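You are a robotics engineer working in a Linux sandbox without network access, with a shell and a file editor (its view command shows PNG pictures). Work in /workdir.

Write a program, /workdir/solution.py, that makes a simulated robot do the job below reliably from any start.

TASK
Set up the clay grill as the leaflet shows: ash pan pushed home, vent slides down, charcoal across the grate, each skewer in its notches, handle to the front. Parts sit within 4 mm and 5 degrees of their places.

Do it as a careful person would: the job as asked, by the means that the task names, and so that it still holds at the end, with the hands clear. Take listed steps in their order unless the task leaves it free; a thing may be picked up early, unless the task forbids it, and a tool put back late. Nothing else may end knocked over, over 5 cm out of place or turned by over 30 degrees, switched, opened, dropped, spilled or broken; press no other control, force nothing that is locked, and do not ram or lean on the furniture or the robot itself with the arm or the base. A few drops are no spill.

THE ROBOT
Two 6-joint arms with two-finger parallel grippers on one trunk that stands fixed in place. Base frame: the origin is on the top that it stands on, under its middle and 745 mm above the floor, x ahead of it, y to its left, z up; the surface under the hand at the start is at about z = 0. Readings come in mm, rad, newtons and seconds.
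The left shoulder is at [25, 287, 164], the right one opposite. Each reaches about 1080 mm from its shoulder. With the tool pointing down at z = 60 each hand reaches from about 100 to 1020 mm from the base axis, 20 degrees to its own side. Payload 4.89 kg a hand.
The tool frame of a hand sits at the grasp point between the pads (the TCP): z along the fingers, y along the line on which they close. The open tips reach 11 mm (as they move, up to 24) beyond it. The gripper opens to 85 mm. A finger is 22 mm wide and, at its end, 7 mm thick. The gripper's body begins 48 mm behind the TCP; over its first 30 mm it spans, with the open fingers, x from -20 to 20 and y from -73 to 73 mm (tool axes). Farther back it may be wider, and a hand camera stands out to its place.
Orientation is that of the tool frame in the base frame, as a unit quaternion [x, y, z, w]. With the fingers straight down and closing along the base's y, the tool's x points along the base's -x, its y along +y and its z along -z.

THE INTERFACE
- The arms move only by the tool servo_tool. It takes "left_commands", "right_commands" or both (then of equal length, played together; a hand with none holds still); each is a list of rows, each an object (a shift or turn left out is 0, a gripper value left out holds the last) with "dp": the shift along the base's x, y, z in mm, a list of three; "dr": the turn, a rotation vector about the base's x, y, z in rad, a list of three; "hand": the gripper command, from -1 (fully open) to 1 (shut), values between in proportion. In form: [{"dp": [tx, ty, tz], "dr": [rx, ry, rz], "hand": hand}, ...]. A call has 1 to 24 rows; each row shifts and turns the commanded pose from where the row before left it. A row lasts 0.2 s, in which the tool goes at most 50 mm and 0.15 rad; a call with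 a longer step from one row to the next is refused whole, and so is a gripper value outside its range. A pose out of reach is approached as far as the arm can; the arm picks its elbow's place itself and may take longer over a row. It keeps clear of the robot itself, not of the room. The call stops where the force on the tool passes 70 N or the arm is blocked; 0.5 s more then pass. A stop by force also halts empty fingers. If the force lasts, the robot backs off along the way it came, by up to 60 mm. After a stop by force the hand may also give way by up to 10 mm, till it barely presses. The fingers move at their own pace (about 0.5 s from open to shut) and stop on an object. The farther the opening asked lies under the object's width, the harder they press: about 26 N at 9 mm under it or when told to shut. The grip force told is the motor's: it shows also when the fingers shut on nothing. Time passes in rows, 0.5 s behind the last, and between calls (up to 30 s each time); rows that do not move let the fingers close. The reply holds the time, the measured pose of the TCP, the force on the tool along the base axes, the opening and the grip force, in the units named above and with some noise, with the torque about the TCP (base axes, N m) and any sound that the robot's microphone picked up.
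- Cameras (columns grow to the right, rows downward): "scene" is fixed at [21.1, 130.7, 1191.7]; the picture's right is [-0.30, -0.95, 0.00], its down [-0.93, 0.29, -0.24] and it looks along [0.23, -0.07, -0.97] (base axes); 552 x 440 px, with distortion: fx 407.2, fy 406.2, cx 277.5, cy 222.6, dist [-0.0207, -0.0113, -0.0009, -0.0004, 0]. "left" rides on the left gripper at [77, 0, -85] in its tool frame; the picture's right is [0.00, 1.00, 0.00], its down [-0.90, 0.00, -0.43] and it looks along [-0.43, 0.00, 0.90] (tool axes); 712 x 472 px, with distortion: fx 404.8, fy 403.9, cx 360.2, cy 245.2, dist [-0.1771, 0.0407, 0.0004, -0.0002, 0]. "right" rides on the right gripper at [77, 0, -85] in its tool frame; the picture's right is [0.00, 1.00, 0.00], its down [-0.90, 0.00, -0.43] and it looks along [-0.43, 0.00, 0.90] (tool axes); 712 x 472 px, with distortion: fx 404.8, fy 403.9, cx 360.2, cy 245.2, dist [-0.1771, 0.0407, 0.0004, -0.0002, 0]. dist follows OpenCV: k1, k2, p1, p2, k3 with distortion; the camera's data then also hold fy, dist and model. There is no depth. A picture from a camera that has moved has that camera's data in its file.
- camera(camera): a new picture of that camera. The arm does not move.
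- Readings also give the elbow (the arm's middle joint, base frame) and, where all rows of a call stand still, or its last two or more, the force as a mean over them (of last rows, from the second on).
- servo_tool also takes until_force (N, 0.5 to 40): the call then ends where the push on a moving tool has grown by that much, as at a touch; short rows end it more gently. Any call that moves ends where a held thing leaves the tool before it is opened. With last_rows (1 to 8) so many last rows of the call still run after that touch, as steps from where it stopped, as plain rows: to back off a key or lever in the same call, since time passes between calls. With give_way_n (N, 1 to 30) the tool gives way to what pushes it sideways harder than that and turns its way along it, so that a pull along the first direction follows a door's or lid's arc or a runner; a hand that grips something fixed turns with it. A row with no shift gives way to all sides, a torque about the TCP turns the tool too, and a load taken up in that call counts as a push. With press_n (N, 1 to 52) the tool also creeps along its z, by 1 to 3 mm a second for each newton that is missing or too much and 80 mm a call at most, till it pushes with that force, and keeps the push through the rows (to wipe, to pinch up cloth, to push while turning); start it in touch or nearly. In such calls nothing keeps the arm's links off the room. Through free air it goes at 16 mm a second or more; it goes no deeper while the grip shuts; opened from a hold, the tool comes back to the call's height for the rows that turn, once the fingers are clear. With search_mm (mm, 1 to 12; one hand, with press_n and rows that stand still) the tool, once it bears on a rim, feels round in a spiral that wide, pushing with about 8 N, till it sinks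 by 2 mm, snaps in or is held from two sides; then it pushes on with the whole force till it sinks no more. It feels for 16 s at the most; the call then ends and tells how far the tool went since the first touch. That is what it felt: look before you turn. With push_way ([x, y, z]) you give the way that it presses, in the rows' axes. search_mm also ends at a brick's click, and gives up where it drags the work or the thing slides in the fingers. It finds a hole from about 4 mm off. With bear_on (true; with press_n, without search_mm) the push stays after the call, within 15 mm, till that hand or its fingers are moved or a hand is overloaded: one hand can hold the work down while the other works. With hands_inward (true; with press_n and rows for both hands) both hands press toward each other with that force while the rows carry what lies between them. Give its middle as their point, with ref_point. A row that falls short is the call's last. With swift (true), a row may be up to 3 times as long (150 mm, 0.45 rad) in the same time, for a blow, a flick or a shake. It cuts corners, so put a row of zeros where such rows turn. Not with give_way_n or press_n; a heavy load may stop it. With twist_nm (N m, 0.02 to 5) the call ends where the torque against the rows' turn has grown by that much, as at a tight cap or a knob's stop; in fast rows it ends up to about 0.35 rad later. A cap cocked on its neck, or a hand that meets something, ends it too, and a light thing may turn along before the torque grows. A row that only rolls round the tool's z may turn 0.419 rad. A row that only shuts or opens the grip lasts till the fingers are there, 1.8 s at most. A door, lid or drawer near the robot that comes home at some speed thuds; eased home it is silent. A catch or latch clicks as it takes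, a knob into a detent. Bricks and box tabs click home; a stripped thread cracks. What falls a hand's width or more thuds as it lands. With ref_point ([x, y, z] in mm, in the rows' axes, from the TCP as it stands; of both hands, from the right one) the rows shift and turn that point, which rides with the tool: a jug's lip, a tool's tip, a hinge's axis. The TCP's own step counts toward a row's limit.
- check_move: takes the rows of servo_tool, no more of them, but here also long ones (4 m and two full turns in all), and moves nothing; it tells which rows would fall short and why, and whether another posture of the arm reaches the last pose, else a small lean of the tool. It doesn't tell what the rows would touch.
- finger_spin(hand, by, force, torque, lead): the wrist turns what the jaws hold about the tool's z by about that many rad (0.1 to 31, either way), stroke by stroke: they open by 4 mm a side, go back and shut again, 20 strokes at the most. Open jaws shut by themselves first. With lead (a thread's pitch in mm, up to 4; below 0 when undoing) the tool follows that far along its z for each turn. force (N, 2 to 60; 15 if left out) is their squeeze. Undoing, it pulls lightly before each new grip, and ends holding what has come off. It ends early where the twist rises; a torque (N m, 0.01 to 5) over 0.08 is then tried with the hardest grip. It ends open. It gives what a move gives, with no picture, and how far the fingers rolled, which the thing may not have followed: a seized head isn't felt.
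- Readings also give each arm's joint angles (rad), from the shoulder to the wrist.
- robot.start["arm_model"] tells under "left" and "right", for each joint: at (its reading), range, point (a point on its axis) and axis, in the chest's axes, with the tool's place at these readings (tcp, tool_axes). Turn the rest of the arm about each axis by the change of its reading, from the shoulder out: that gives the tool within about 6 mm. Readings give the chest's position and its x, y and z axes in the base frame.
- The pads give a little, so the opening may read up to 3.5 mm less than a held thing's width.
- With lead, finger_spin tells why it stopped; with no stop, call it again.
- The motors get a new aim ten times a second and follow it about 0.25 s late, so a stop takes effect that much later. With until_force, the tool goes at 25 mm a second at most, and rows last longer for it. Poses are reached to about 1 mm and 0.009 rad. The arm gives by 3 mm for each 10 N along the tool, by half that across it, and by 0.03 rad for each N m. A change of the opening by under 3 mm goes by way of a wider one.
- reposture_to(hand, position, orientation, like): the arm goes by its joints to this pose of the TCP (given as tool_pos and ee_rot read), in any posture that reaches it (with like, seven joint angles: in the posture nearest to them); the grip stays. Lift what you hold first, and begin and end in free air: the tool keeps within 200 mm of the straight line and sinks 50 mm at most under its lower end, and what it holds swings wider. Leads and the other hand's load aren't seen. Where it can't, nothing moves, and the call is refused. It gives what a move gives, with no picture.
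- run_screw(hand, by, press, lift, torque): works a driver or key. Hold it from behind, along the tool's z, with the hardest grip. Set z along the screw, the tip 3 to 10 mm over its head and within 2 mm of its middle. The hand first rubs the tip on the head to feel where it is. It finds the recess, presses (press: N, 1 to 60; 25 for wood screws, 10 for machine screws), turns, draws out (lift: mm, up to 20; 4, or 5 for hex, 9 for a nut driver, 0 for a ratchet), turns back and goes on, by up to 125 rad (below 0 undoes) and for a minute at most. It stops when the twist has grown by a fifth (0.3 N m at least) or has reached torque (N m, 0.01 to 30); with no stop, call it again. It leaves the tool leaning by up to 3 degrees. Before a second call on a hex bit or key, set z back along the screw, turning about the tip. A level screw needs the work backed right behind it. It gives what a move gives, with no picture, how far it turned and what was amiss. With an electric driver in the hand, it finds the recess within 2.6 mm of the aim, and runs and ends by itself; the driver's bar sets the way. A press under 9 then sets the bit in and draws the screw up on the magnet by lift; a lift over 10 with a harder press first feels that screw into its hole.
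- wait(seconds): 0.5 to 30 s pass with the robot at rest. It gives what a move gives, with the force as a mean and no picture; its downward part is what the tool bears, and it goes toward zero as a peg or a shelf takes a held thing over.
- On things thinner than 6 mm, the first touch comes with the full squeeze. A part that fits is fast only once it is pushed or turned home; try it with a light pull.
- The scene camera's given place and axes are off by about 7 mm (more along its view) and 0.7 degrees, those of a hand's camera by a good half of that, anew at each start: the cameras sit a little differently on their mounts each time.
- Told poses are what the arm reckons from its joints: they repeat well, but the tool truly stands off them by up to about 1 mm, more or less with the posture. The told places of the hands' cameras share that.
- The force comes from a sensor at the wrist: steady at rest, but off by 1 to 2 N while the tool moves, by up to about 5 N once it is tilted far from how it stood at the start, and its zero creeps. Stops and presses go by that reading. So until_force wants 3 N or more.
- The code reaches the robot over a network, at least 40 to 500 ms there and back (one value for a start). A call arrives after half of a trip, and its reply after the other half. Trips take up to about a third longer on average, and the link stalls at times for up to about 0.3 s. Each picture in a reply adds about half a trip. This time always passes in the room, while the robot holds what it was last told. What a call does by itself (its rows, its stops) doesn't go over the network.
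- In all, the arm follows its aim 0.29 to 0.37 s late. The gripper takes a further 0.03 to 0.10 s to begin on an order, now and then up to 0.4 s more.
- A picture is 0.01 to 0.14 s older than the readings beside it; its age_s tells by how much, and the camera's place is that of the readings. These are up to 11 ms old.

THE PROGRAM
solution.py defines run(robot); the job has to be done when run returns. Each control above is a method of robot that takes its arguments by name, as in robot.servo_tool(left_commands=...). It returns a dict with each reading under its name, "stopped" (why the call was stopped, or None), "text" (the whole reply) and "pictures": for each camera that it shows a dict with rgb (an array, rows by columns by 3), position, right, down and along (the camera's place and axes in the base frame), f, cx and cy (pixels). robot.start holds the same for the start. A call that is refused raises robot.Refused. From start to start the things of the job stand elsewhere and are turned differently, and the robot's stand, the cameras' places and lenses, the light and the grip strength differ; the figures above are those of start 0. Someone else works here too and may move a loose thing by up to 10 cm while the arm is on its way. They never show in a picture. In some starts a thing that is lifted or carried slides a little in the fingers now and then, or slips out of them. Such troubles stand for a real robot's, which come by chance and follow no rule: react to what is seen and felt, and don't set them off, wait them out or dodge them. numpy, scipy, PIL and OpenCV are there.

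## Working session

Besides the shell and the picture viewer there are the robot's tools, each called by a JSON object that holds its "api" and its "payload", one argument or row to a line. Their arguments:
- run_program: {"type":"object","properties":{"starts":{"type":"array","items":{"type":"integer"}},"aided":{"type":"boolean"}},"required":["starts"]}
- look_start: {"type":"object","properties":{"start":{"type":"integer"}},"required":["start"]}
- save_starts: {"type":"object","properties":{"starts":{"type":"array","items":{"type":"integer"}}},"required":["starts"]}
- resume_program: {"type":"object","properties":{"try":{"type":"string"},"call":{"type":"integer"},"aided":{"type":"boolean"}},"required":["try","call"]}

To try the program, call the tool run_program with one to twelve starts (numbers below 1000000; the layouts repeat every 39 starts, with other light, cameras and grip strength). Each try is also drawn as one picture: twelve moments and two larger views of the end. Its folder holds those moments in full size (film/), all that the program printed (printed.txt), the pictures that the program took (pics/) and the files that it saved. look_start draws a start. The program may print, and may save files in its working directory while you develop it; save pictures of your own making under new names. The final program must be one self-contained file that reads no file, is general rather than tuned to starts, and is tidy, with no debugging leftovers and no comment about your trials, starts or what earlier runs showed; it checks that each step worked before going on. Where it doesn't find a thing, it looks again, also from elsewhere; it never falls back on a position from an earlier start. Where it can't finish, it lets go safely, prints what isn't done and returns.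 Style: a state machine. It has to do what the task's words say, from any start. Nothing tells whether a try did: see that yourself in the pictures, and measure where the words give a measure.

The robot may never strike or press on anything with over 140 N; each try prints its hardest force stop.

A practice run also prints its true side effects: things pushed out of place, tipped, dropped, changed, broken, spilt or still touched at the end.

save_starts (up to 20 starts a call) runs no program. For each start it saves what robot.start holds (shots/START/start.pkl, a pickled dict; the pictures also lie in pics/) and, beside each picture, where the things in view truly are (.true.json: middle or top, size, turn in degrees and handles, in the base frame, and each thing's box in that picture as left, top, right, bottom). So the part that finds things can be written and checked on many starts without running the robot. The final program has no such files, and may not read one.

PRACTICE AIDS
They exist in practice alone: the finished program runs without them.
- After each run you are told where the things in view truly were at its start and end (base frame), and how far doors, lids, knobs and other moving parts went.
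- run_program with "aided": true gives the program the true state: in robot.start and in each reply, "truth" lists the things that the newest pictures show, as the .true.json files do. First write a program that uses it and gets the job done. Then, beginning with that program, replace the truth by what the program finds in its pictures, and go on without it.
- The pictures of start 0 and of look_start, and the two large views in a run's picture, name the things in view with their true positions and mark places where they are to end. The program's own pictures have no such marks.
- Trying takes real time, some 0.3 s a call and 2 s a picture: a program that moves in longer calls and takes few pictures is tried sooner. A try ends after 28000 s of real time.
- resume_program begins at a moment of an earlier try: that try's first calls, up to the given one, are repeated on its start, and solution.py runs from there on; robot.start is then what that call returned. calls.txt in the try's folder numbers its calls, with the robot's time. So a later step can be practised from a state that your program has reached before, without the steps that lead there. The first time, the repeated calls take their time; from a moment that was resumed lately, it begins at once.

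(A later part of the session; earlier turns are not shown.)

```bash
cd /workdir && cat dev/src/00*.py dev/src/10_geometry.py dev/src/20_shapes.py
```

```text
"""Sets up the clay grill as its leaflet shows.

The hand cameras survey the table, and each part is found by fitting its outline to the
pictures. A state machine then takes the leaflet's steps in order. For each part it plans a
grip that clears the room, looks again, grips, measures the part in the hand, seats it by
touch and checks the result. Lengths are in mm, angles in rad and poses are 4 x 4 matrices.
"""
import functools
import itertools
import math
from collections import Counter, namedtuple

import cv2
import numpy as np
from scipy.linalg import block_diag
from scipy.ndimage import maximum_filter1d, uniform_filter1d
from scipy.optimize import linprog
from scipy.spatial.transform import Rotation

# ------------------------------------------------------------------------------- geometry

X, Y, Z = np.eye(3)
DEG = math.pi / 180


def shift(x=0.0, y=0.0, z=0.0):
    pose = np.eye(4)
    pose[:3, 3] = x, y, z
    return pose


def turn(axis, angle):
    pose = np.eye(4)
    pose[:3, :3] = cv2.Rodrigues(np.asarray(axis, float) * angle)[0]
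    return pose


def standing(x, y, yaw, z=0.0):
    return shift(x, y, z) @ turn(Z, yaw)


def nudge(step):
    """The pose for a step of three shifts and a rotation vector."""
    return shift(*step[:3]) @ turn(step[3:6], 1.0)


def inverse(pose):
    back = np.eye(4)
    back[:3, :3] = pose[:3, :3].T
    back[:3, 3] = -pose[:3, :3].T @ pose[:3, 3]
    return back


def moved(pose, points):
    return np.asarray(points, float) @ pose[:3, :3].T + pose[:3, 3]


def yaw_of(pose):
    return math.atan2(pose[1, 0], pose[0, 0])


def wrapped(angle):
    return (angle + math.pi) % (2 * math.pi) - math.pi


def difference(start, end):
    """The shift and the rotation vector that lead from one pose to another, in base axes."""
    spin = Rotation.from_matrix(end[:3, :3] @ start[:3, :3].T).as_rotvec()
    return end[:3, 3] - start[:3, 3], spin


def apart(first, second):
    """The distance and the angle between two poses."""
    return tuple(float(np.linalg.norm(part)) for part in difference(first, second))


def between(start, end, share):
    step, spin = difference(start, end)
    pose = turn(spin, share) @ start
    pose[:3, 3] = start[:3, 3] + share * step
    return pose


def unit(vectors):
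    return vectors / np.maximum(np.linalg.norm(vectors, axis=-1, keepdims=True), 1e-9)


def beads(start, end, radius, count):
    """Balls (x, y, z, radius) strung evenly along a line."""
    share = np.linspace(0, 1, count)[:, None]
    return np.c_[(1 - share) * start + share * end, np.full(count, float(radius))]


def moved_balls(pose, balls):
    return np.c_[moved(pose, balls[:, :3]), balls[:, 3]]


def ball_gap(first, second):
    """The least distance between two sets of balls."""
    a, b = first[:, :3], second[:, :3]
    square = (a * a).sum(1)[:, None] + (b * b).sum(1) - 2 * a @ b.T
    return float((np.sqrt(square.clip(0)) - first[:, 3:] - second[:, 3]).min())


class Solid:
    """A union of boxes, each a pose and three half sizes."""

    def __init__(self, poses=(), halves=()):
        self.poses = np.array(poses, float).reshape(-1, 4, 4)
        self.halves = np.array(halves, float).reshape(-1, 3)

    def __add__(self, other):
        return Solid(np.r_[self.poses, other.poses], np.r_[self.halves, other.halves])

    def at(self, pose):
        return Solid(pose @ self.poses, self.halves)

    def grown(self, margin):
        return Solid(self.poses, self.halves + margin)

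    def distances(self, points):
        """From each box to each point; below zero inside."""
        local = (points - self.poses[:, None, :3, 3]) @ self.poses[:, :3, :3]
        over = np.abs(local) - self.halves[:, None]
        return np.sqrt((over.clip(0) ** 2).sum(2)) + over.max(2).clip(None, 0)

    def distance(self, points):
        return self.distances(points).min(0, initial=np.inf)

    def near(self, balls, reach):
        """Those of the boxes that may be within a reach of a set of balls."""
        low, high = (balls[:, :3] - balls[:, 3:]).min(0), (balls[:, :3] + balls[:, 3:]).max(0)
        extent = (np.abs(self.poses[:, :3, :3]) @ self.halves[:, :, None])[:, :, 0] + reach
        near = ((self.poses[:, :3, 3] + extent > low) & (self.poses[:, :3, 3] - extent < high)).all(1)
        return Solid(self.poses[near], self.halves[near])

    def gap(self, balls, enough=40.0):
        """The least distance to a set of balls, as far as it is under what is enough."""
        return float((self.near(balls, enough).distance(balls[:, :3]) - balls[:, 3]).min(initial=enough))

    def heights(self, points):
        """How high the solid stands at the spot of each point; zero beside it."""
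        top = np.zeros(len(points))
        for pose, half in zip(self.poses, self.halves):
            origin = (points * (1, 1, 0) - pose[:3, 3]) @ pose[:3, :3]
            first, second = ((end - origin) / (pose[2, :3] + 1e-9) for end in (-half, half))
            low, high = np.minimum(first, second).max(1), np.maximum(first, second).min(1)
            top = np.maximum(top, high * (low < high))
        return top

    def crossed(self, eye, points, length=1.0):
        """Which lines from the eye to the points, times a length, pass through a box."""
        rays = (points - eye).T
        hit = np.zeros(len(points), bool)
        for pose, half in zip(self.poses, self.halves):
            origin = (eye - pose[:3, 3]) @ pose[:3, :3]
            scale = 1 / (pose[:3, :3].T @ rays + 1e-9)
            first, second = (-half - origin)[:, None] * scale, (half - origin)[:, None] * scale
            enter = np.minimum(first, second).max(0).clip(0)
            hit |= enter < np.maximum(first, second).min(0).clip(None, length)
        return hit

    def skin(self, spacing):
        """Points all over the outside."""
        points = [np.zeros((0, 3))]
        for pose, half in zip(self.poses, self.halves):
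            ticks = [np.linspace(-h, h, math.ceil(2 * h / spacing) + 1) for h in half]
            points.append(moved(pose, list(itertools.product(*ticks))))
        points = np.vstack(points)
        return points[self.distance(points) > -0.1]

    def edges(self):
        """The twelve edges of every box, as pairs of end points."""
        corners = np.array(list(itertools.product((-1, 1), repeat=3)))
        pairs = [(i, i + bit) for i in range(8) for bit in (1, 2, 4) if not i & bit]
        return [moved(pose, corners[list(pair)] * half)
                for pose, half in zip(self.poses, self.halves) for pair in pairs]


def box(x, y, z):
    """A box from its three ranges; a single number stands for a range about zero."""
    spans = np.array([(-s, s) if np.isscalar(s) else sorted(s) for s in (x, y, z)], float)
    return Solid([shift(*spans.mean(1))], [(spans[:, 1] - spans[:, 0]) / 2])


def union(solids):
    return sum(solids, Solid())


def doubled(solid):
    """A solid together with its copy half a turn about z."""
    return solid + solid.at(turn(Z, math.pi))


def beam(start, end, half_width, half_depth=None, across=X):
    """A box laid along a line."""
    start, end = np.asarray(start, float), np.asarray(end, float)
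    along = unit(end - start)
    side = np.cross(along, across)
    side = unit(side if np.linalg.norm(side) > 0.1 else np.cross(along, Y))
    pose = shift(*(start + end) / 2)
    pose[:3, :3] = np.c_[np.cross(side, along), side, along]
    return Solid([pose], [(half_width, half_depth or half_width, np.linalg.norm(end - start) / 2)])




# --------------------------------------------------------------------------- the things' shapes

# Ranges of brightness, redness and greenness, as logarithms and against the table's wood.
TINTS = {
    "white": ((0.45, 9), (-0.8, -0.35), (-0.15, 0.1)),
    "paper": ((-0.2, 0.8), (-0.7, -0.3), (-0.15, 0.1)),
    "steel": ((-0.3, 0.8), (-0.8, -0.42), (-0.15, 0.1)),
    "iron": ((-0.7, -0.05), (-0.8, -0.33), (-0.15, 0.1)),
    "black": ((-9, -0.55), (-1.0, -0.22), (-0.2, 0.1)),
    "blue": ((-0.8, 0.5), (-9, -0.85), (-0.2, 0.1)),
    "green": ((-0.3, 9), (-0.6, 0.0), (0.19, 9)),
    "brown": ((-0.7, 0.3), (0.19, 9), (-0.3, 0.0)),
    "red": ((-9, 9), (0.1, 9), (-9, -0.2)),
    "wood": ((-0.55, 0.4), (-0.15, 0.15), (-0.08, 0.08)),
}
TINT_BLUR = np.array([0.2, 0.15, 0.08])


def loop(points):
    return list(zip(points, points[1:] + points[:1]))


def tops(solid):
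    """The edges round the top faces of a solid's boxes."""
    return [edge for i, edge in enumerate(solid.edges()) if i % 12 in (3, 4, 7, 10)]


def marks(edges, spacing, weight=1.0, radius=0.0, outline_only=False):
    """Rows of point, direction, length stood for, weight, signed radius and the outline flag."""
    rows = []
    for start, end in np.array(edges, float).reshape(-1, 2, 3):
        length = np.linalg.norm(end - start)
        count = max(1, round(length / spacing) - 1)
        rows += [[*(start + (end - start) * (i + 1) / (count + 1)), *unit(end - start),
                  length / (count + 1), weight, radius, outline_only] for i in range(count)]
    return np.array(rows).reshape(-1, 10)


def rod_marks(start, end, radius, spacing):
    return np.vstack([marks([(start, end)], spacing, radius=side * radius) for side in (-1, 1)])


def ball_marks(centre, radius):
    return np.array([[*centre, math.sin(a), math.cos(a), 0, 3, 1, side * radius, False]
                     for a in np.linspace(-1, 1, 9) for side in (-1, 1)])


class Shape:
    """A kind of thing: its bulk, the edges that pictures show of it and its look from above.

    The look is a height, the size of a chart's cell and a list of patches: tint, weight, boxes.
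    """

    def __init__(self, name, solid, look, creases=(), outline=1.0, spacing=4.0, extra=(),
                 height=0.0, symmetry=1):
        self.name, self.solid, self.look, self.height = name, solid, look, height
        self.turns = [turn(Z, 2 * math.pi * i / symmetry) for i in range(symmetry)]
        rows = [marks(creases, spacing), *extra]
        if outline:
            rows.append(marks(solid.edges(), spacing, outline, outline_only=True))
        self.marks = np.vstack(rows)
        self.core = solid.grown(-0.4)
        points = solid.skin(11.0)
        self.balls = np.c_[points, np.zeros(len(points))]
        self.radius = np.linalg.norm(points[:, :2], axis=1).max()

    def edges_seen(self, eye):
        """The rows of the marks that an eye sees, with round things brought to their outline."""
        rows = self.marks.copy()
        aside = unit(np.cross(rows[:, 3:6], rows[:, :3] - eye))
        rows[:, :3] += rows[:, 8:9] * aside
        keep = (rows[:, 8] != 0) | ~self.core.crossed(eye, rows[:, :3])
        unsure = keep & (rows[:, 9] > 0)
        left, right = (self.solid.crossed(eye, rows[unsure, :3] + side * aside[unsure], 9.0)
                       for side in (-0.3, 0.3))
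        keep[unsure] = left != right
        return rows[keep]


def ring(outer_x, outer_y, inner_x, inner_y, z):
    return doubled(box(outer_x, (inner_y, outer_y), z) + box((inner_x, outer_x), inner_y, z))


def make_grill():
    walls = ring(125, 67.5, 107, 49.5, (12, 115))
    inside = box(107, 49.5, (12, 26)) + doubled(box((77, 107), 49.5, (26, 58)))
    rails = doubled(union(box((125, 133), y, (26.5, top)) for y, top in ((20, 30), ((20, 30), 70), ((-30, -20), 70))))
    rim = tops(box(125, 67.5, (0, 115)) + box(106.6, 49.3, (0, 114)))
    look = 115, 4, [("white", 0.7, ring(125, 67.5, 107, 49.5, 1)), ("black", 0.3, box(100, 42, 1))]
    return Shape("grill", walls + inside + rails, look, rim, outline=0, symmetry=2)


def make_leaflet():
    foot, top, back = (0, -96.5, 0), (0, 96.5, 265), (0, 96.5, 0)
    solid = beam(foot, top, 210, 1) + beam(foot, back, 210, 1) + beam(top, back, 210, 1)
    corners, beside = (box(x, (-96.5, -60), 1) + box(-x, (-96.5, -60), 1)
                       for x in np.array([(170, 210), (220, 250)]))
    look = 12, 5, [("paper", 0.6, box(210, (-96.5, -70), 1)), ("paper", 0.3, corners),
                   ("wood", 0.4, box(210, (-118, -104), 1)), ("wood", 0.3, beside)]
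    sheet = loop([(-210, -96.5, 1.5), (210, -96.5, 1.5), (210, 94.5, 264), (-210, 94.5, 264)])
    borders = [((x, -96.5, 1.5), (x, 94.5, 264)) for x in (-199, 199)]
    return Shape("leaflet", solid, look, sheet + borders, outline=0, spacing=6)


def make_dish():
    solid = box(80, 90, (0, 5)) + ring(82.5, 92.5, 77, 87, (0, 11))
    sides = [edge for sign in (-1, 1) for edge in (((82.5 * sign, -78, 10), (82.5 * sign, 78, 10)),
                                                  ((-68, 92.5 * sign, 10), (68, 92.5 * sign, 10)))]
    return Shape("dish", solid, (8, 4, [("blue", 1, box(80, 90, 1))]), sides, outline=0, symmetry=2)


def make_pan():
    tray, front = box(75, (-43, 72), (0, 16)), box(80, (-45.8, -42.8), (0, 30))
    tab = box(3.8, (-71.7, -45.8), (5, 27))
    walls = [box((72, 75), (-43, 72), (0, 16)), box((-75, -72), (-43, 72), (0, 16)),
             box(75, (69, 72), (0, 16)), box(75, (-43, 72), (0, 3))]
    rim = [edge for x, y in ((75, 72), (72, 69))
           for edge in loop([(-x, -43, 16), (-x, y, 16), (x, y, 16), (x, -43, 16)])[:3]]
    look = 16, 3, [("steel", 0.85, tray), ("black", 0.15, tab)]
    return Shape("ash pan", union(walls) + front + tab, look, rim + tops(front), outline=0.4, spacing=3)


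def make_slide():
    plate, tab = box((-15, -12), 25, (0, 44)), box((-12, 15), 5, (0, 33))
    look = 36, 1.5, [("steel", 1, tab + box((-15.5, -11.5), 25, 1))]
    return Shape("vent slide", plate + tab, look, tops(plate + tab), outline=0.35, spacing=2)


def make_grate():
    plate, ribs = box(105, 48, (0, 6)), doubled(box((31, 35), 25, (6, 22)))
    slots = union(box((x - 2.6, x + 2.6), 33.5, (0, 6)) for x in (-88, -66, -44, -16, 0, 16, 44, 66, 88))
    return Shape("grate", plate + ribs, (6, 3, [("iron", 1, plate)]), tops(slots), symmetry=2)


def make_log():
    solid = union(box(10.3, 42, 17.8).at(turn(Y, i * math.pi / 3)) for i in range(3))
    return Shape("log", solid, (20, 3, [("black", 1, box(20, 42, 1))]), spacing=3, height=17.8, symmetry=2)


def make_frame():
    plate = ring(129, 71.5, 107, 49.5, (12, 16))
    skirt = ring(129, 71.5, 126.5, 69, (0, 12))
    pockets = union(box((108, 127), (y - 9.6, y + 9.6), (16, 25)) for y in (-55, 55))
    look = 12, 3, [("black", 1, plate)]
    return Shape("rim frame", plate + skirt + doubled(pockets), look, symmetry=2)


def make_bar():
    ticks = -123, -72.7, -59.3, -6.7, 6.7, 59.3, 72.7, 123
    teeth = union(box(ticks[i:i + 2], 6, (9, 16)) for i in range(0, 8, 2))
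    look = 16, 2, [("steel", 1, box(123, 6, 1))]
    return Shape("notched bar", box(123, 6, (0, 9)) + teeth, look, tops(teeth), outline=0.3,
                 spacing=2.5, symmetry=2)


def make_skewer(name, tint, radius, beaded):
    food = box(radius, 39, radius)
    rows = [rod_marks((0, -105, 0), (0, -41, 0), 2, 3), rod_marks((0, 41, 0), (0, 64, 0), 2, 3),
            marks([((-2, -105, 0), (2, -105, 0))], 1)]
    if beaded:
        rows += [ball_marks((0, y, 0), radius) for y in (-26, 0, 26)]
        plan = union(box(*sizes, 1).at(shift(y=y)) for y in (-26, 0, 26) for sizes in ((12, 6), (7, 12)))
    else:
        rows += [marks([((-6, side * y, z), (6, side * y, z))], 2, radius=side * bend)
                 for side in (-1, 1) for y, z, bend in ((36.5, 8, 2.5), (13, 10, 0))]
        rows.append(rod_marks((0, -39, 0), (0, 39, 0), radius, 3))
        plan = food
    solid = food.grown([-1, 0, -1]) + box(2, (-105, 72), 2)
    return Shape(name + " skewer", solid, (radius + 4, 2, [(tint, 1, plan)]), outline=0, extra=rows,
                 height=radius)


GRILL, LEAFLET, DISH, PAN, SLIDE = make_grill(), make_leaflet(), make_dish(), make_pan(), make_slide()
GRATE, LOG, FRAME, BAR = make_grate(), make_log(), make_frame(), make_bar()
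DUMPLING = make_skewer("dumpling", "white", 13, True)
LEEK = make_skewer("leek", "green", 11, False)
MEATBALL = make_skewer("meatball", "brown", 13, True)
SKEWERS = DUMPLING, LEEK, MEATBALL
SEAL = np.array([41, -67.5, 79])cat: 'dev/src/00*.py': No such file or directory
```

```bash
cd /workdir && cat dev/src/30_arm.py dev/src/40_hand.py
```

```text
# -------------------------------------------------------------------------- the robot's body

FULL_GAP = 85.0
DOWN = turn(Y, math.pi)
LINK_BEADS = block_diag(*(np.linspace((1, 0), (0, 1), count) for count in (4, 4, 14, 4, 12, 5, 4, 4)))


def tip_reach(gap):
    """How far the finger tips stand beyond the grasp point; they swing on a link."""
    return math.sqrt(57.15 ** 2 - ((gap - 10) / 2) ** 2) - 32.95


def finger_joints(gap):
    """The finger tip's reach, and the ends of one finger's outer and inner link."""
    half, tip = gap / 2, tip_reach(gap)
    outer = np.array([[0, half + 24, tip - 45], [0, 56 + 0.1 * gap, -60 - 0.32 * gap]])
    inner = np.array([[0, half + 8, tip - 44], [0, 13, -70]])
    return tip, outer, inner


def finger_pads(gap):
    tip = tip_reach(gap)
    return doubled(box(11, (gap / 2, gap / 2 + 7), (tip - 37.5, tip)))


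def finger_mounts(gap):
    """What carries the pads, as the hand's own camera has it in the way."""
    tip, outer, inner = finger_joints(gap)
    back = box(7.5, (gap / 2 + 7, gap / 2 + 13.5), (tip - 40, tip - 4))
    knuckle = box(14, (gap / 2, gap / 2 + 32), (tip - 56, tip - 37))
    return doubled(back + knuckle + beam(*outer, 14, 8) + beam(*inner, 19.5, 7))


@functools.lru_cache(maxsize=200)
def hand_balls(gap):
    """The gripper and its camera, in the tool frame."""
    tip, outer, inner = finger_joints(gap)
    half = gap / 2
    finger = [beads([x, half + 3.5, tip - 3.5], [x, half + 3.5, tip - 34], 3.5, 6)
              for x in (-7.5, -2.5, 2.5, 7.5)]
    for side in (-1, 1):
        finger += [beads([4 * side, half + 9, tip - 11], [4 * side, half + 9, tip - 36], 4, 4),
                   beads(*(outer + 7 * side * X), 8, 5), beads(*(inner + 12 * side * X), 8, 4)]
    finger = np.vstack(finger)
    collar = [(26 * math.cos(a), 26 * math.sin(a), -114, 12) for a in np.arange(8) * math.pi / 4]
    body = [(0, 0, -68, 20), (0, 22, -85, 21), (0, -22, -85, 21), (0, 0, -138, 38),
            (81, 0, -98, 20), (52, 0, -117, 10), (-43, 0, -93, 16), (-43, 0, -110, 16)]
    return np.vstack([finger, finger * [1, -1, 1, 1], collar, body])


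def bulk_of(balls):
    """A hand's balls without those of the finger pads."""
    return balls[balls[:, 3] > 5]


class Linkage:
    """Kinematics of one arm, with its elbow up and its wrist pointing outward."""

    def __init__(self, start, name):
        model = start["arm_model"][name]
        points = np.array(model["point"])
        self.side = 1 if name == "left" else -1
        self.base = points[0] + start["chest position"]
        self.limits = np.delete(np.array(model["range"]), 2, axis=0)
        across = np.array(model["axis"][1])
        flat = points - np.outer(points @ across, across)
        self.upper, self.fore = np.linalg.norm(flat[3:5] - flat[2:4], axis=1)
        self.offset = abs((points[5] - points[0]) @ across)
        self.wrist = abs((points[6] - points[5]) @ model["axis"][5])
        self.hand = abs((model["tcp"] - points[5]) @ model["axis"][6])

    def skeleton(self, joints):
        """Elbow and wrist in the arm's plane, the ways across it and along the wrist, the tool."""
        heading = -self.side * joints[0]
        out = np.array([math.cos(heading), math.sin(heading), 0])
        across = np.array([-out[1], out[0], 0])
        leans = joints[1], joints[1] + joints[2], joints[1] + joints[2] - joints[3] + math.pi / 2
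        upper, fore, along = (math.sin(lean) * out + math.cos(lean) * Z for lean in leans)
        elbow = self.base + self.upper * upper
        wrist = elbow + self.fore * fore
        inward = -self.side * across
        under = math.cos(leans[2]) * out - math.sin(leans[2]) * Z
        tool_z = math.sin(joints[4]) * under + math.cos(joints[4]) * inward
        aside = math.cos(joints[4]) * under - math.sin(joints[4]) * inward
        tool_x = -math.cos(joints[5]) * along - math.sin(joints[5]) * aside
        tool = shift(*(wrist + self.offset * inward + self.wrist * along + self.hand * tool_z))
        tool[:3, :3] = np.c_[tool_x, np.cross(tool_z, tool_x), tool_z]
        return elbow, wrist, inward, along, tool

    def tool(self, joints):
        return self.skeleton(joints)[4]

    def solve(self, tool):
        """The joint angles for a tool pose, or None where it is out of reach."""
        tool_x, tool_z = tool[:3, 0], tool[:3, 2]
        centre = tool[:3, 3] - self.hand * tool_z - self.base
        radius = math.hypot(*centre[:2])
        if radius < self.offset + 10:
            return None
        heading = math.atan2(centre[1], centre[0]) + self.side * math.asin(self.offset / radius)
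        out = np.array([math.cos(heading), math.sin(heading), 0])
        inward = self.side * np.array([out[1], -out[0], 0])
        bend = math.acos(np.clip(tool_z @ inward, -1, 1))
        lean = math.atan2(-tool_z[2], tool_z @ out)
        along = math.sin(lean) * out + math.cos(lean) * Z
        wrist = centre - self.wrist * along
        far, high = wrist @ out, wrist[2]
        cosine = (far ** 2 + high ** 2 - self.upper ** 2 - self.fore ** 2) / (2 * self.upper * self.fore)
        if abs(cosine) > 1:
            return None
        elbow = math.acos(cosine)
        shoulder = math.atan2(far, high) - math.atan2(
            self.fore * math.sin(elbow), self.upper + self.fore * cosine)
        under = math.cos(lean) * out - math.sin(lean) * Z
        aside = math.cos(bend) * under - math.sin(bend) * inward
        return np.array([wrapped(-self.side * heading), shoulder, elbow,
                         shoulder + elbow - lean + math.pi / 2, bend,
                         math.atan2(-tool_x @ aside, -tool_x @ along)])

    def slack(self, joints):
        """The least angle to the end of a joint's range, a stretched elbow or a stretched wrist."""
        return min((joints - self.limits[:, 0]).min() - 0.05, (self.limits[:, 1] - joints).min() - 0.05,
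                   joints[2] - 0.22, joints[4] - 0.45, math.pi - 0.45 - joints[4])

    def links(self, joints):
        """Column, shoulder, upper arm, elbow, forearm and three wrist links: ends and radius."""
        elbow, wrist, inward, along, tool = self.skeleton(joints)
        base, corner = self.base, wrist + self.offset * inward
        centre = corner + self.wrist * along
        return [(base - 130 * Z, base + 20 * Z, 62), (base + 40 * inward, base + 158 * inward, 60),
                (base + 138 * inward, elbow + 138 * inward, 50),
                (elbow + 27 * inward, elbow + 147 * inward, 56),
                (elbow + 7 * inward, wrist + 7 * inward, 40),
                (wrist - 13 * inward, wrist + 127 * inward, 41),
                (corner - 10 * along, centre + 10 * along, 41),
                (centre - 20 * tool[:3, 2], centre + 80 * tool[:3, 2], 41)]

    def balls(self, joints):
        """The links as balls, in groups: column and shoulder, upper arm, forearm, wrist."""
        ends = np.array([[*start, radius, *end, radius] for start, end, radius in self.links(joints)])
        return np.split(LINK_BEADS @ ends.reshape(-1, 4), (8, 22, 38))

    def solid(self, joints):
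        return union(beam(start, end, radius).grown([0, 0, 0.7 * radius])
                     for start, end, radius in self.links(joints))


def joint_angles(reply, name):
    return np.delete(np.array(reply[name + "_joint angles"], float), 2)




# ------------------------------------------------------------------------------ moving a hand

MARGIN = 18.0


class Setback(Exception):
    """A step has not gone as planned; the job may still go on."""


class Hand:
    """One arm with its gripper and its camera."""

    def __init__(self, robot, name):
        self.robot, self.name = robot, name
        self.arm = Linkage(robot.start, name)
        self.mount = Placed(None, CAMERA_MOUNT)
        self.load = None
        self.read(robot.start)
        self.aim = self.pose

    def read(self, reply):
        self.pose = shift(*reply[self.name + "_tool_pos"])
        self.pose[:3, :3] = Rotation.from_quat(reply[self.name + "_ee_rot"]).as_matrix()
        self.joints = joint_angles(reply, self.name)
        self.gap = reply[self.name + "_finger_gap"]
        self.force = np.array(reply[self.name + "_wrist_force"])

    def send(self, rows, **options):
        reply = self.robot.servo_tool(**{self.name + "_commands": rows}, **options)
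        self.read(reply)
        return reply["stopped"]

    def follow(self, path, step=40.0, spin=0.12, **options):
        """Goes through the poses. Returns why it stopped short of the last, or None."""
        poses = [self.aim]
        for goal in path:
            start = poses[-1]
            distance, angle = apart(start, goal)
            count = max(1, math.ceil(distance / step), math.ceil(angle / spin))
            poses += [between(start, goal, (i + 1) / count) for i in range(count)]
        for first in range(0, len(poses) - 1, 24):
            part = poses[first:first + 25]
            steps = [difference(*pair) for pair in zip(part, part[1:])]
            stop = self.send([{"dp": dp.tolist(), "dr": dr.tolist()} for dp, dr in steps], **options)
            distance, angle = apart(self.pose, part[-1])
            if stop or distance > 6 or angle > 0.06:
                self.aim = self.pose
                return stop or "the arm fell short"
            self.aim = part[-1]
        return None

    def move(self, path, **options):
        """Goes through the poses, where nothing should be in the way."""
        stop = self.follow(path, **options)
        if stop:
            raise Setback(f"the {self.name} hand stopped on its way: {stop}")
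        step, spin = difference(self.aim, self.pose)
        aim = turn(spin * (np.abs(spin) > 0.009), 1) @ self.aim
        aim[:3, 3] = self.aim[:3, 3] + step * (np.abs(step) > 1.0)
        self.aim = aim

    def set_gap(self, gap):
        self.send([{"hand": float(np.clip(1 - 2 * gap / FULL_GAP, -1, 1))}])

    def is_at(self, joints):
        return np.abs(joints - self.joints).max() < 0.1

    def holds(self):
        """Whether the fingers, told to shut, have something between them."""
        return self.gap > 1

    def balls(self, joints):
        hand = moved_balls(self.arm.tool(joints), bulk_of(hand_balls(FULL_GAP)))
        return np.vstack(self.arm.balls(joints) + [hand])


class Space:
    """What an arm has to keep clear of: the things in the room, the other arm and itself."""

    def __init__(self, arm, solid, other, gaps, load=None):
        self.arm, self.solid, self.other, self.load = arm, solid, other, load
        self.hand = np.vstack([hand_balls(gap) for gap in gaps])

    def clearance(self, tool):
        """The free room in mm at a tool pose. The robot won't come as near to itself as to things."""
        joints = self.arm.solve(tool)
        if joints is None:
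            return -math.inf
        shoulder, upper, fore, wrist = self.arm.balls(joints)
        hand = moved_balls(tool, self.hand)
        bulk, links, root = bulk_of(hand), np.r_[upper, fore, wrist], np.r_[shoulder, upper]
        own = [ball_gap(bulk, upper) - 38, ball_gap(bulk, shoulder) - 20, ball_gap(wrist, root) - 36]
        if self.other is not None:
            own.append(ball_gap(np.r_[links, bulk], self.other) - 45)
            root = np.r_[root, self.other]
        free = [2 * min(own) + 2, 400 * self.arm.slack(joints), self.solid.gap(hand), self.solid.gap(links) - 10]
        if self.load is not None:
            load = moved_balls(tool, self.load)
            free += [self.solid.gap(load), ball_gap(load, root) - 5]
        return min(free)

    def least(self, poses, floor=0.0):
        """The least free room at some tool poses; it stops at the first that is under a floor."""
        room = math.inf
        for pose in poses:
            room = min(room, self.clearance(pose))
            if room < floor:
                break
        return room

    def passes(self, path, margin):
        """Whether the arm can follow the poses in one posture, and with that much room."""
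        joints = [self.arm.solve(pose) for pose in path]
        if any(angles is None for angles in joints) or np.abs(np.diff(joints, axis=0)).max() > 0.7:
            return False
        return self.least(path[::-4] + path, margin) >= margin

    def route(self, start, end):
        """A clear way between two tool poses, as a list of legs, or None."""
        return self.low_route(start, end) or self.winding_route(start, end)

    def low_route(self, start, end):
        """The lowest clear way that goes up, round the arm's column and down."""
        base = self.arm.base
        tight = [min(self.clearance(pose) - 1, 6) for pose in (start, end)]
        for rise, radius in itertools.product((None, 0, 25, 60, 110, 180), (0, 340, 420)):
            height = -math.inf if rise is None else max(start[2, 3], end[2, 3]) + rise
            ends = [raised(pose, base, height, radius) for pose in (start, end)]
            legs = [straight(start, ends[0]), straight(ends[1], end)]
            if not all(len(leg) == 1 or self.passes(leg, room) for leg, room in zip(legs, tight)):
                continue
            for middle in swings(base, *ends):
                if self.passes(middle, MARGIN):
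                    return [leg[1:] for leg in (legs[0], middle, legs[1]) if len(leg) > 1]
        return None

    def winding_route(self, start, end):
        """A way where two trees of joint moves meet, grown at random from its two ends."""
        ends = [self.arm.solve(pose) for pose in (start, end)]
        if any(joints is None for joints in ends):
            return None
        rooms = [min(self.clearance(pose) - 1, 6) for pose in (start, end)]

        def free(joints):
            need = min(MARGIN, *(room + 50 * stride(joints, own) for room, own in zip(rooms, ends)))
            return self.clearance(self.arm.tool(joints)) >= need

        def advance(tree, aim):
            way = min(tree, key=lambda way: stride(way[-1], aim))
            steps = list(itertools.takewhile(free, joint_line(way[-1], aim)))
            tree += [way + [joints] for joints in steps[::-6]]
            return way + steps[-1:]

        random = np.random.default_rng(0)
        trees = [[ends[0]]], [[ends[1]]]
        for attempt in range(300):
            side, aim = attempt % 2, ends[0] + random.random() * (ends[1] - ends[0])
            aim += random.normal((0, -0.2, -0.1, -0.3, 0, 0), (0.5, 0.25, 0.35, 0.2, 0.2, 1.2))
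            aim[3] = aim[1] + aim[2] + random.normal(0, 0.3)
            first = advance(trees[side], aim)
            second = advance(trees[1 - side], first[-1])
            if stride(first[-1], second[-1]) < 1e-6:
                way = (first + second[-2::-1])[::1 - 2 * side]
                legs = []
                while len(way) > 1:
                    skip = next((i for i in range(len(way) - 1, 1, -1)
                                 if all(map(free, joint_line(way[0], way[i])))), 1)
                    legs.append([self.arm.tool(joints) for joints in joint_line(way[0], way[skip])])
                    way = way[skip:]
                return legs + [[end]]
        return None


def stride(first, second):
    """How far apart two sets of joint angles are, with the wrist counting less."""
    return float(np.linalg.norm((first - second) * (1, 1, 0.8, 0.45, 0.35, 0.3)))


def joint_line(start, end):
    return np.linspace(start, end, math.ceil(stride(start, end) / 0.033) + 1)[1:]


def raised(pose, base, height, radius):
    """A pose brought up to a height and out to a distance from the arm's column."""
    out = pose[:2, 3] - base[:2]
    out = unit(out) * max(0.0, radius - np.linalg.norm(out))
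    return shift(*out, max(0.0, height - pose[2, 3])) @ pose


def straight(start, end, step=20.0):
    count = math.ceil(apart(start, end)[0] / step - 1e-6)
    return [start] + [between(start, end, (i + 1) / count) for i in range(count)]


def stepwise(poses, step):
    """Poses at most a step apart on the way through some others."""
    return poses[:1] + [pose for pair in zip(poses, poses[1:]) for pose in straight(*pair, step)[1:]]


def twist_of(tool):
    x, y, z, w = Rotation.from_matrix((tool @ DOWN)[:3, :3]).as_quat()
    return wrapped(2 * math.atan2(z, w))


def swings(base, start, end):
    """Ways round the arm's column, with the tool turning either way; a level load stays level."""
    polar = np.array([(math.hypot(*out[:2]), math.atan2(out[1], out[0]), out[2])
                      for out in (start[:3, 3] - base, end[:3, 3] - base)])
    twists = twist_of(start), twist_of(end)
    leans = [turn(Z, -twist) @ pose for twist, pose in zip(twists, (start, end))]
    reach, heading, height = polar[1] - polar[0]
    length = math.hypot(reach, heading * polar[:, 0].max(), height)
    short = wrapped(twists[1] - twists[0])
    for spin in (short, short - math.copysign(2 * math.pi, short)):
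        count = max(1, math.ceil(length / 28), math.ceil((abs(spin) + apart(*leans)[1]) / 0.115))
        path = []
        for share in np.linspace(0, 1, count + 1):
            far, way, high = polar[0] + share * (polar[1] - polar[0])
            pose = turn(Z, twists[0] + share * spin) @ between(*leans, share)
            pose[:3, 3] = base + (far * math.cos(way), far * math.sin(way), high)
            path.append(pose)
        yield path
```

```bash
cd /workdir && cat dev/src/50_vision.py
```

```text
# ------------------------------------------------------------------------------------- seeing

CAMERA_MOUNT = shift(76.7, 0, -84.4) @ turn(Y, -math.asin(0.4302)) @ turn(Z, math.pi / 2)


class Placed:
    """A thing with its pose: in the base frame or, while a hand holds it, in the tool frame."""

    def __init__(self, shape, pose, held=False):
        self.shape, self.pose, self.held = shape, pose, held

    def solid(self):
        return self.shape.solid.at(self.pose)

    def balls(self):
        return moved_balls(self.pose, self.shape.balls)

    def sunk(self, solid):
        """How deep the thing and a solid reach into each other."""
        near = solid.near(self.balls(), 0)
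        return -min(near.gap(self.balls()), self.solid().distance(near.skin(11.0)).min(initial=0))

    def pivot(self):
        """The frame in which the pose is corrected."""
        return np.eye(4) if self.held else shift(*self.pose[:3, 3])

    def correct(self, step):
        self.pose = self.pivot() @ nudge(step) @ inverse(self.pivot()) @ self.pose


class View:
    """A picture of a hand camera, with what of the robot stood in its way."""

    def __init__(self, picture, position, mount, gap, arms):
        self.rgb = cv2.GaussianBlur(picture["rgb"].astype(np.float32), (0, 0), 0.6)
        self.focus, self.centre = (picture["f"], picture["fy"]), (picture["cx"], picture["cy"])
        self.bend = picture["dist"][:4]
        axes = Rotation.from_matrix(np.c_[picture["right"], picture["down"], picture["along"]])
        self.tool = shift(*position)
        self.tool[:3, :3] = axes.as_matrix() @ CAMERA_MOUNT[:3, :3].T
        self.mount, self.gap = mount, gap
        self.fingers = (finger_pads(gap) + finger_mounts(gap)).at(self.tool)
        self.arms = arms
        self.colours = None

    def camera(self):
        return self.tool @ self.mount.pose

    def eye(self):
        return self.camera()[:3, 3]

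    def project(self, points):
        """The pixels of points, and which of them lie in the picture."""
        local = moved(inverse(self.camera()), points)
        x, y = local[:, :2].T / np.maximum(local[:, 2], 1.0)
        k1, k2, p1, p2 = self.bend
        square = x * x + y * y
        scale = 1 + k1 * square + k2 * square ** 2
        bent = np.c_[x * scale + 2 * p1 * x * y + p2 * (square + 2 * x * x),
                     y * scale + 2 * p2 * x * y + p1 * (square + 2 * y * y)]
        pixels = bent * self.focus + self.centre
        size = np.array(self.rgb.shape[1::-1])
        return pixels, (local[:, 2] > 20) & (pixels > 3).all(1) & (pixels < size - 4).all(1)

    def hidden(self, points, solid):
        return (self.fingers.grown(1.5) + self.arms + solid).crossed(self.eye(), points)

    def colour_map(self):
        """Brightness, redness and greenness of each pixel against the table's wood."""
        if self.colours is None:
            level = np.log(self.rgb + 0.04 * np.percentile(self.rgb, 75))
            colours = level @ np.float32([[1 / 3, 1, -0.5], [1 / 3, 0, 1], [1 / 3, -1, -0.5]])
            some = colours[:300:3, ::3].reshape(-1, 3)
            warm = (some[:, 1] > 0.33) & (np.abs(some[:, 2]) < 0.2)
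            self.colours = colours - np.median(some[warm] if warm.any() else some, axis=0)
        return self.colours


def sample(image, pixels):
    pixels = pixels.astype(np.float32)
    return cv2.remap(image, pixels[..., 0], pixels[..., 1], cv2.INTER_LINEAR,
                     borderMode=cv2.BORDER_REPLICATE)


def tinted(colours, tint):
    """How far colours are of a tint, from 0 to 1."""
    low, high = np.array(TINTS[tint]).T
    off = np.maximum(low - colours, colours - high) / TINT_BLUR
    return (1 - off.max(-1)).clip(0, 1).astype(np.float32)


class Chart:
    """The pictures laid onto a level plane, each spot from the camera most nearly above it."""

    def __init__(self, views, area, height, cell, solid):
        (x0, x1), (y0, y1) = area
        self.cell = cell
        self.spots = np.dstack(np.meshgrid(np.arange(x0, x1, cell), np.arange(y0, y1, cell), [height]))
        size, thin = self.spots.shape[:2], max(1, round(7 / cell))
        coarse = self.spots[::thin, ::thin]
        self.colours, best = np.zeros((*size, 3), np.float32), np.zeros(size)
        for view in views:
            rays = coarse - view.eye()
            merit = -rays[..., 2] / np.linalg.norm(rays, axis=2) ** 2
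            merit *= view.project(coarse.reshape(-1, 3))[1].reshape(merit.shape)
            merit[merit > 0] *= ~view.hidden(coarse[merit > 0], solid)
            merit = cv2.erode(merit, np.ones((2, 2)), anchor=(0, 0))
            merit = merit.repeat(thin, 0).repeat(thin, 1)[:size[0], :size[1]]
            better = merit > best
            pixels = np.zeros((*size, 2))
            pixels[better] = view.project(self.spots[better])[0]
            self.colours[better] = sample(view.colour_map(), pixels)[better]
            best[better] = merit[better]
        self.seen = best > 0

    def share(self, tint):
        return np.where(self.seen, tinted(self.colours, tint), np.float32(0.25))

    def matches(self, look, symmetry, count):
        """The best places for a look, as pairs of score and pose."""
        reach = max(np.linalg.norm(np.array(solid.edges())[..., :2], axis=2).max() for *_, solid in look)
        ticks = np.arange(-math.ceil(reach / self.cell + 7), math.ceil(reach / self.cell + 8)) * self.cell
        plane = np.dstack(np.meshgrid(ticks, ticks, [0.0]))
        stencils = []
        for tint, weight, solid in look:
            flat = Solid(solid.poses, solid.halves + 999 * Z)
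            distance = flat.distance(plane.reshape(-1, 3)).reshape(plane.shape[:2])
            inside = (0.5 - distance / self.cell).clip(0, 1)
            stencil = inside / inside.sum()
            if tint != "wood":
                around = (distance > 1.5 * self.cell) & (distance < 6 * self.cell)
                stencil -= around / around.sum()
            stencils.append((self.share(tint), (weight * stencil).astype(np.float32)))
        steps = math.ceil(2 * math.pi / symmetry * reach / (2.2 * self.cell))
        best, yaws = np.full(self.seen.shape, -1, np.float32), np.zeros(self.seen.shape)
        middle = (len(ticks) // 2,) * 2
        for yaw in np.arange(steps) * 2 * math.pi / symmetry / steps:
            spin = cv2.getRotationMatrix2D(middle, -yaw / DEG, 1)
            score = sum(cv2.filter2D(share, -1, cv2.warpAffine(stencil, spin, stencil.shape))
                        for share, stencil in stencils)
            yaws[score > best] = yaw
            best = np.maximum(best, score)
        found = []
        for _ in range(count):
            row, column = np.unravel_index(best.argmax(), best.shape)
            found.append((float(best[row, column]), standing(*self.spots[row, column, :2], yaws[row, column])))
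            cv2.circle(best, (int(column), int(row)), round(24 / self.cell), -1, -1)
        return found


class Trace:
    """How strong the picture's edges are across each edge mark of a thing, within a reach."""

    STEP = 0.5

    def __init__(self, view, thing, solid, spread, reach):
        parent = view.tool if thing.held else np.eye(4)
        pose, eye = parent @ thing.pose, view.eye()
        rows = thing.shape.edges_seen(moved(inverse(pose), eye))
        points, ways = moved(pose, rows[:, :3]), rows[:, 3:6] @ pose[:3, :3].T
        pixels, keep = view.project(points)
        if thing.shape is not PADS:
            keep[keep] = ~view.hidden(points[keep], solid)
        rows, points, ways, pixels = rows[keep], points[keep], ways[keep], pixels[keep]
        along = view.project(points + ways)[0] - pixels
        self.weights = rows[:, 7] * (np.linalg.norm(along, axis=1) * rows[:, 6] / 4).clip(0, 1)
        along = unit(along)
        across = along[:, ::-1] * (-1, 1)
        pull = np.stack([((view.project(points + 0.1 * axis)[0] - pixels) * across).sum(1) / 0.1
                         for axis in (X, Y, Z)], axis=1)
        self.slopes = {}
        for item, frame, sign in ((thing, parent @ thing.pivot(), 1), (view.mount, view.tool @ view.mount.pivot(), -1)):
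            moments = np.cross(points - frame[:3, 3], pull)
            self.slopes[item] = sign * np.c_[pull @ frame[:3, :3], moments @ frame[:3, :3]]
        swing = np.linalg.norm(self.slopes[thing] * spread, axis=1).max(initial=0)
        self.reach = math.ceil(min(reach + 2.2 * swing, 90))
        self.pixels, self.across, self.vagueness = pixels, across, 1 + np.abs(rows[:, 8:9]) / 8
        if len(points):
            self.measure(view.rgb, along)

    def measure(self, rgb, along):
        offsets = np.arange(-self.reach - 1.5, self.reach + 1.6, self.STEP)
        line = self.pixels[:, None] + offsets[:, None] * self.across[:, None]
        profile = sum(sample(rgb, line + step * along[:, None]) for step in (-2.4, -1.2, 0, 1.2, 2.4)) / 5
        change = profile[:, 4:] - profile[:, :-4]
        level = uniform_filter1d(profile, 25, axis=1)[:, 2:-2] + 10
        shading = (change * unit(level)).sum(2)
        contrast = np.sqrt(shading ** 2 + 9 * ((change ** 2).sum(2) - shading ** 2).clip(0))
        before, middle, after = contrast[:, :-2], contrast[:, 1:-1], contrast[:, 2:]
        peak = (middle > before) & (middle >= after)
        fine = 0.5 * (before - after) / np.minimum(before - 2 * middle + after, -1e-6)
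        self.places = offsets[3:-3] + self.STEP * fine * peak
        relative = middle / np.linalg.norm(level[:, 1:-1], axis=2)
        self.strength = peak * relative ** 2 / (relative ** 2 + 0.09 ** 2)

    def scores(self, offsets, blur):
        """The edge strength met by each column of offsets."""
        width = 2 * round(blur / self.STEP) + 1
        table = uniform_filter1d(maximum_filter1d(self.strength, width, axis=1), width, axis=1)
        table[:, [0, -1]] = table.mean(1, keepdims=True)
        columns = ((offsets + self.reach) / self.STEP + 0.5).astype(int).clip(0, table.shape[1] - 1)
        return self.weights @ np.take_along_axis(table, columns, axis=1)

    def nearest(self, offsets, width):
        """For each mark, the way to the likeliest edge and how far it can be trusted.

        Shading makes the outline of a round thing vaguer than an edge.
        """
        misses = self.places - offsets[:, None]
        trust = self.strength * np.exp(-0.5 * (misses / width / self.vagueness) ** 2)
        best = trust.argmax(1)[:, None]
        return (np.take_along_axis(table, best, axis=1)[:, 0] for table in (misses, trust))


def traces(views, thing, solid, spread=0.0, reach=5.0):
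    found = [Trace(view, thing, solid, spread, reach) for view in views]
    return [trace for trace in found if trace.weights.sum() > 0.5]


def rough_fit(views, thing, solid, spread):
    """Moves a thing to where most of its edges are met, by a narrowing random search."""
    found = traces(views, thing, solid, spread)
    if not found:
        return
    random = np.random.default_rng(0)
    total = sum(trace.weights.sum() for trace in found)
    swing = max(trace.reach for trace in found) - 5
    best, scale = np.zeros((1, 6)), 1.1
    while True:
        steps = np.r_[best, best[random.integers(len(best), size=900)] + scale * random.normal(size=(900, 6))]
        steps *= spread > 0
        blur = max(0.7, 0.11 * scale * swing)
        score = sum(trace.scores(trace.slopes[thing] @ (steps * spread).T, blur) for trace in found)
        best = steps[np.argsort(0.004 * (steps ** 2).sum(1) - score / total)[:25]]
        if scale * swing < 1.5:
            break
        scale *= 0.45
    thing.correct(best[0] * spread)


def fine_fit(sights, spreads, widths=(1.6, 1.0)):
    """Adjusts poses and camera mounts, each within its spread, till the edges match."""
    items = list(spreads)
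    spread = np.concatenate([spreads[item] for item in items])
    done = np.zeros(len(spread))
    for width in widths:
        found = [trace for sight in sights for trace in traces(*sight, reach=2 + 2 * width)]
        slopes = [np.hstack([trace.slopes.get(item, np.zeros((len(trace.weights), 6))) for item in items])
                  * spread for trace in found]
        step = np.zeros(len(spread))
        for _ in range(5):
            stiffness, push = np.eye(len(spread)), -(done + step)
            for trace, slope in zip(found, slopes):
                misses, trust = trace.nearest(slope @ step, width)
                weighted = slope.T * trust * trace.weights
                stiffness, push = stiffness + weighted @ slope, push + weighted @ misses
            step += np.linalg.solve(stiffness, push)
        done += step
        for item, part in zip(items, (step * spread).reshape(-1, 6)):
            item.correct(part)


SURE = 0.75


class Support(namedtuple("Support", "share seen")):
    """The share of a thing's edge marks that the pictures bear out, and how many of them are in view."""

    def balance(self):
        """The marks that are borne out less those that are not."""
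        return self.seen * (2 * self.share - 1)


def support(views, thing, solid):
    met = total = 0.0
    for trace in traces(views, thing, solid):
        _, trust = trace.nearest(np.zeros(len(trace.weights)), 1.3)
        met += trace.weights @ (trust / 0.6).clip(0, 1)
        total += trace.weights.sum()
    return Support(met / (total + 3), total)


def spread_of(sideways, spin, rise=0.0, tilt=0.0):
    return np.array([sideways, sideways, rise, tilt * DEG, tilt * DEG, spin * DEG])


def locate(views, thing, solid, spread):
    """Fits one thing to the pictures and returns its support."""
    rough_fit(views, thing, solid, spread)
    fine_fit([(views, thing, solid)], {thing: spread})
    return support(views, thing, solid)


def make_pads():
    tip, inner = tip_reach(FULL_GAP), FULL_GAP / 2
    lines = [((11, side * y, tip - 34), (11, side * y, tip - 5)) for side in (-1, 1) for y in (inner, inner + 7)]
    lines += [((-7, side * inner, tip), (7, side * inner, tip)) for side in (-1, 1)]
    lines += [((-11, side * inner, tip - 30), (-11, side * inner, tip - 5)) for side in (-1, 1)]
    return Shape("finger pads", finger_pads(FULL_GAP), None, lines, outline=0, spacing=1.5)


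PADS = make_pads()


def best_fit(views, thing, solid, spread, starts):
    """Fits a thing from each of some poses, keeps the best fit and returns its support."""
    fits = []
    for thing.pose in starts:
        fits.append((locate(views, thing, solid, spread), thing.pose))
    best, thing.pose = max(fits, key=lambda fit: fit[0].balance())
    return best


def refit(views, thing, solid, near, far, starts):
    """Fits a thing near where it is believed to be, unless a wider fit from other starts is clearly better."""
    first = locate(views, thing, solid, near)
    if first.share > 0.92 or not starts:
        return first
    rival = Placed(thing.shape, thing.pose, thing.held)
    second = best_fit(views, rival, solid, far, starts)
    if second.balance() - first.balance() < 0.14 * max(first.seen, second.seen):
        return first
    thing.pose = rival.pose
    return second


def calibrate_by_pads(views):
    """Corrects the place of a camera on its hand by where it shows the open fingers."""
    pads, spread = Placed(PADS, np.eye(4), held=True), spread_of(2.5, 0, 4)
    best_fit(views[:2], pads, Solid(), spread, [shift(x, y) for x in range(-10, 11, 5) for y in range(-10, 11, 5)])
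    best_fit(views, pads, Solid(), spread, [shift(*pads.pose[:2, 3], z) for z in range(-18, 19, 4)])
    views[0].mount.correct(np.r_[-pads.pose[:3, 3], 0, 0, 0])


def calibrate_by_grill(views, grill):
    """Corrects a camera's mount and the grill's pose together, and returns the grill's support."""
    pads = Placed(PADS, np.eye(4), held=True)
    rough_fit(views, grill, Solid(), spread_of(4, 2))
    spreads = {grill: spread_of(5, 2, 0.3), views[0].mount: spread_of(3, 0.5, 3, 0.5)}
    for widths in ((7, 7, 5, 4), (2.5, 1.6, 1, 1)):
        fine_fit([(views, grill, Solid()), (views[-1:], pads, Solid())], spreads, widths)
    return min(support([view], grill, Solid()).share for view in views[-2:])


def likely_places(views, shape, area, solid, count, level=0.0, least=0.45):
    """Where in an area and on a level the pictures have the look of a shape, as pairs of score and pose."""
    height, cell, patches = shape.look
    symmetry = 2 if shape in SKEWERS else len(shape.turns)
    found = Chart(views, area, level + height, cell, solid).matches(patches, symmetry, count)
    flips = (0, math.pi) if shape in SKEWERS else (0,)
    return [(score, pose @ turn(Z, flip)) for score, pose in found if score > least for flip in flips]


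def find_standing(views, shape, area, solid, count, ground):
    """Up to so many things of a shape that stand in an area beside a solid, the surest first."""
    cell = shape.look[1]
    spread = spread_of(1.3 * cell, 40 * cell / shape.radius + 0.5)
    found = []
    for score, pose in likely_places(views, shape, area, solid, count + 3):
        thing = Placed(shape, pose @ shift(z=ground(pose) + shape.height))
        share = locate(views, thing, solid, spread).share
        if share > SURE:
            found.append((score + 2 * share, thing))
    things = []
    for _, thing in sorted(found, key=lambda pair: -pair[0]):
        if thing.sunk(solid) < 3:
            things.append(thing)
            solid += thing.solid()
    return things[:count]


def settled(shape, pose, bed):
    """The pose in which a thing comes to rest when it is let down level onto a solid."""
    level = standing(*pose[:2, 3], yaw_of(pose))
    points = moved(level, shape.solid.skin(4.0))
    needs = bed.heights(points) - points[:, 2]
    plane = np.c_[np.ones(len(points)), points[:, :2] - pose[:2, 3]]
    rise, *slope = linprog(plane.mean(0), -plane, -needs, bounds=[(0, None), (-0.6, 0.6), (-0.6, 0.6)]).x
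    return shift(*pose[:2, 3], rise) @ turn(np.arctan([slope[1], -slope[0], 0]), 1) @ turn(Z, yaw_of(pose))


def front_shown(views, pose):
    """Whether the grill's side toward -y of a pose bears the red seal; None where none shows it."""
    seal = moved(pose, [SEAL + (x, 0, z) for x in (-3, 0, 3) for z in (-3, 0, 3)])
    shares = []
    for view in views:
        pixels, inside = view.project(seal)
        facing = unit(view.eye() - seal[4]) @ -pose[:3, 1]
        if facing > 0.22 and inside.all() and not view.hidden(seal, Solid()).any():
            shares.append(tinted(sample(view.colour_map(), pixels[None]), "red").mean())
    return bool(max(shares) > 0.4) if shares else None


def station(eye, target, heading):
    """The tool pose with the camera at an eye, looking at a target, its fingers on one side."""
    along = unit(np.subtract(target, eye))
    right = unit(np.cross([math.cos(heading), math.sin(heading), 0], along))
    camera = shift(*eye)
    camera[:3, :3] = np.c_[right, np.cross(along, right), along]
    return camera @ inverse(CAMERA_MOUNT)
```

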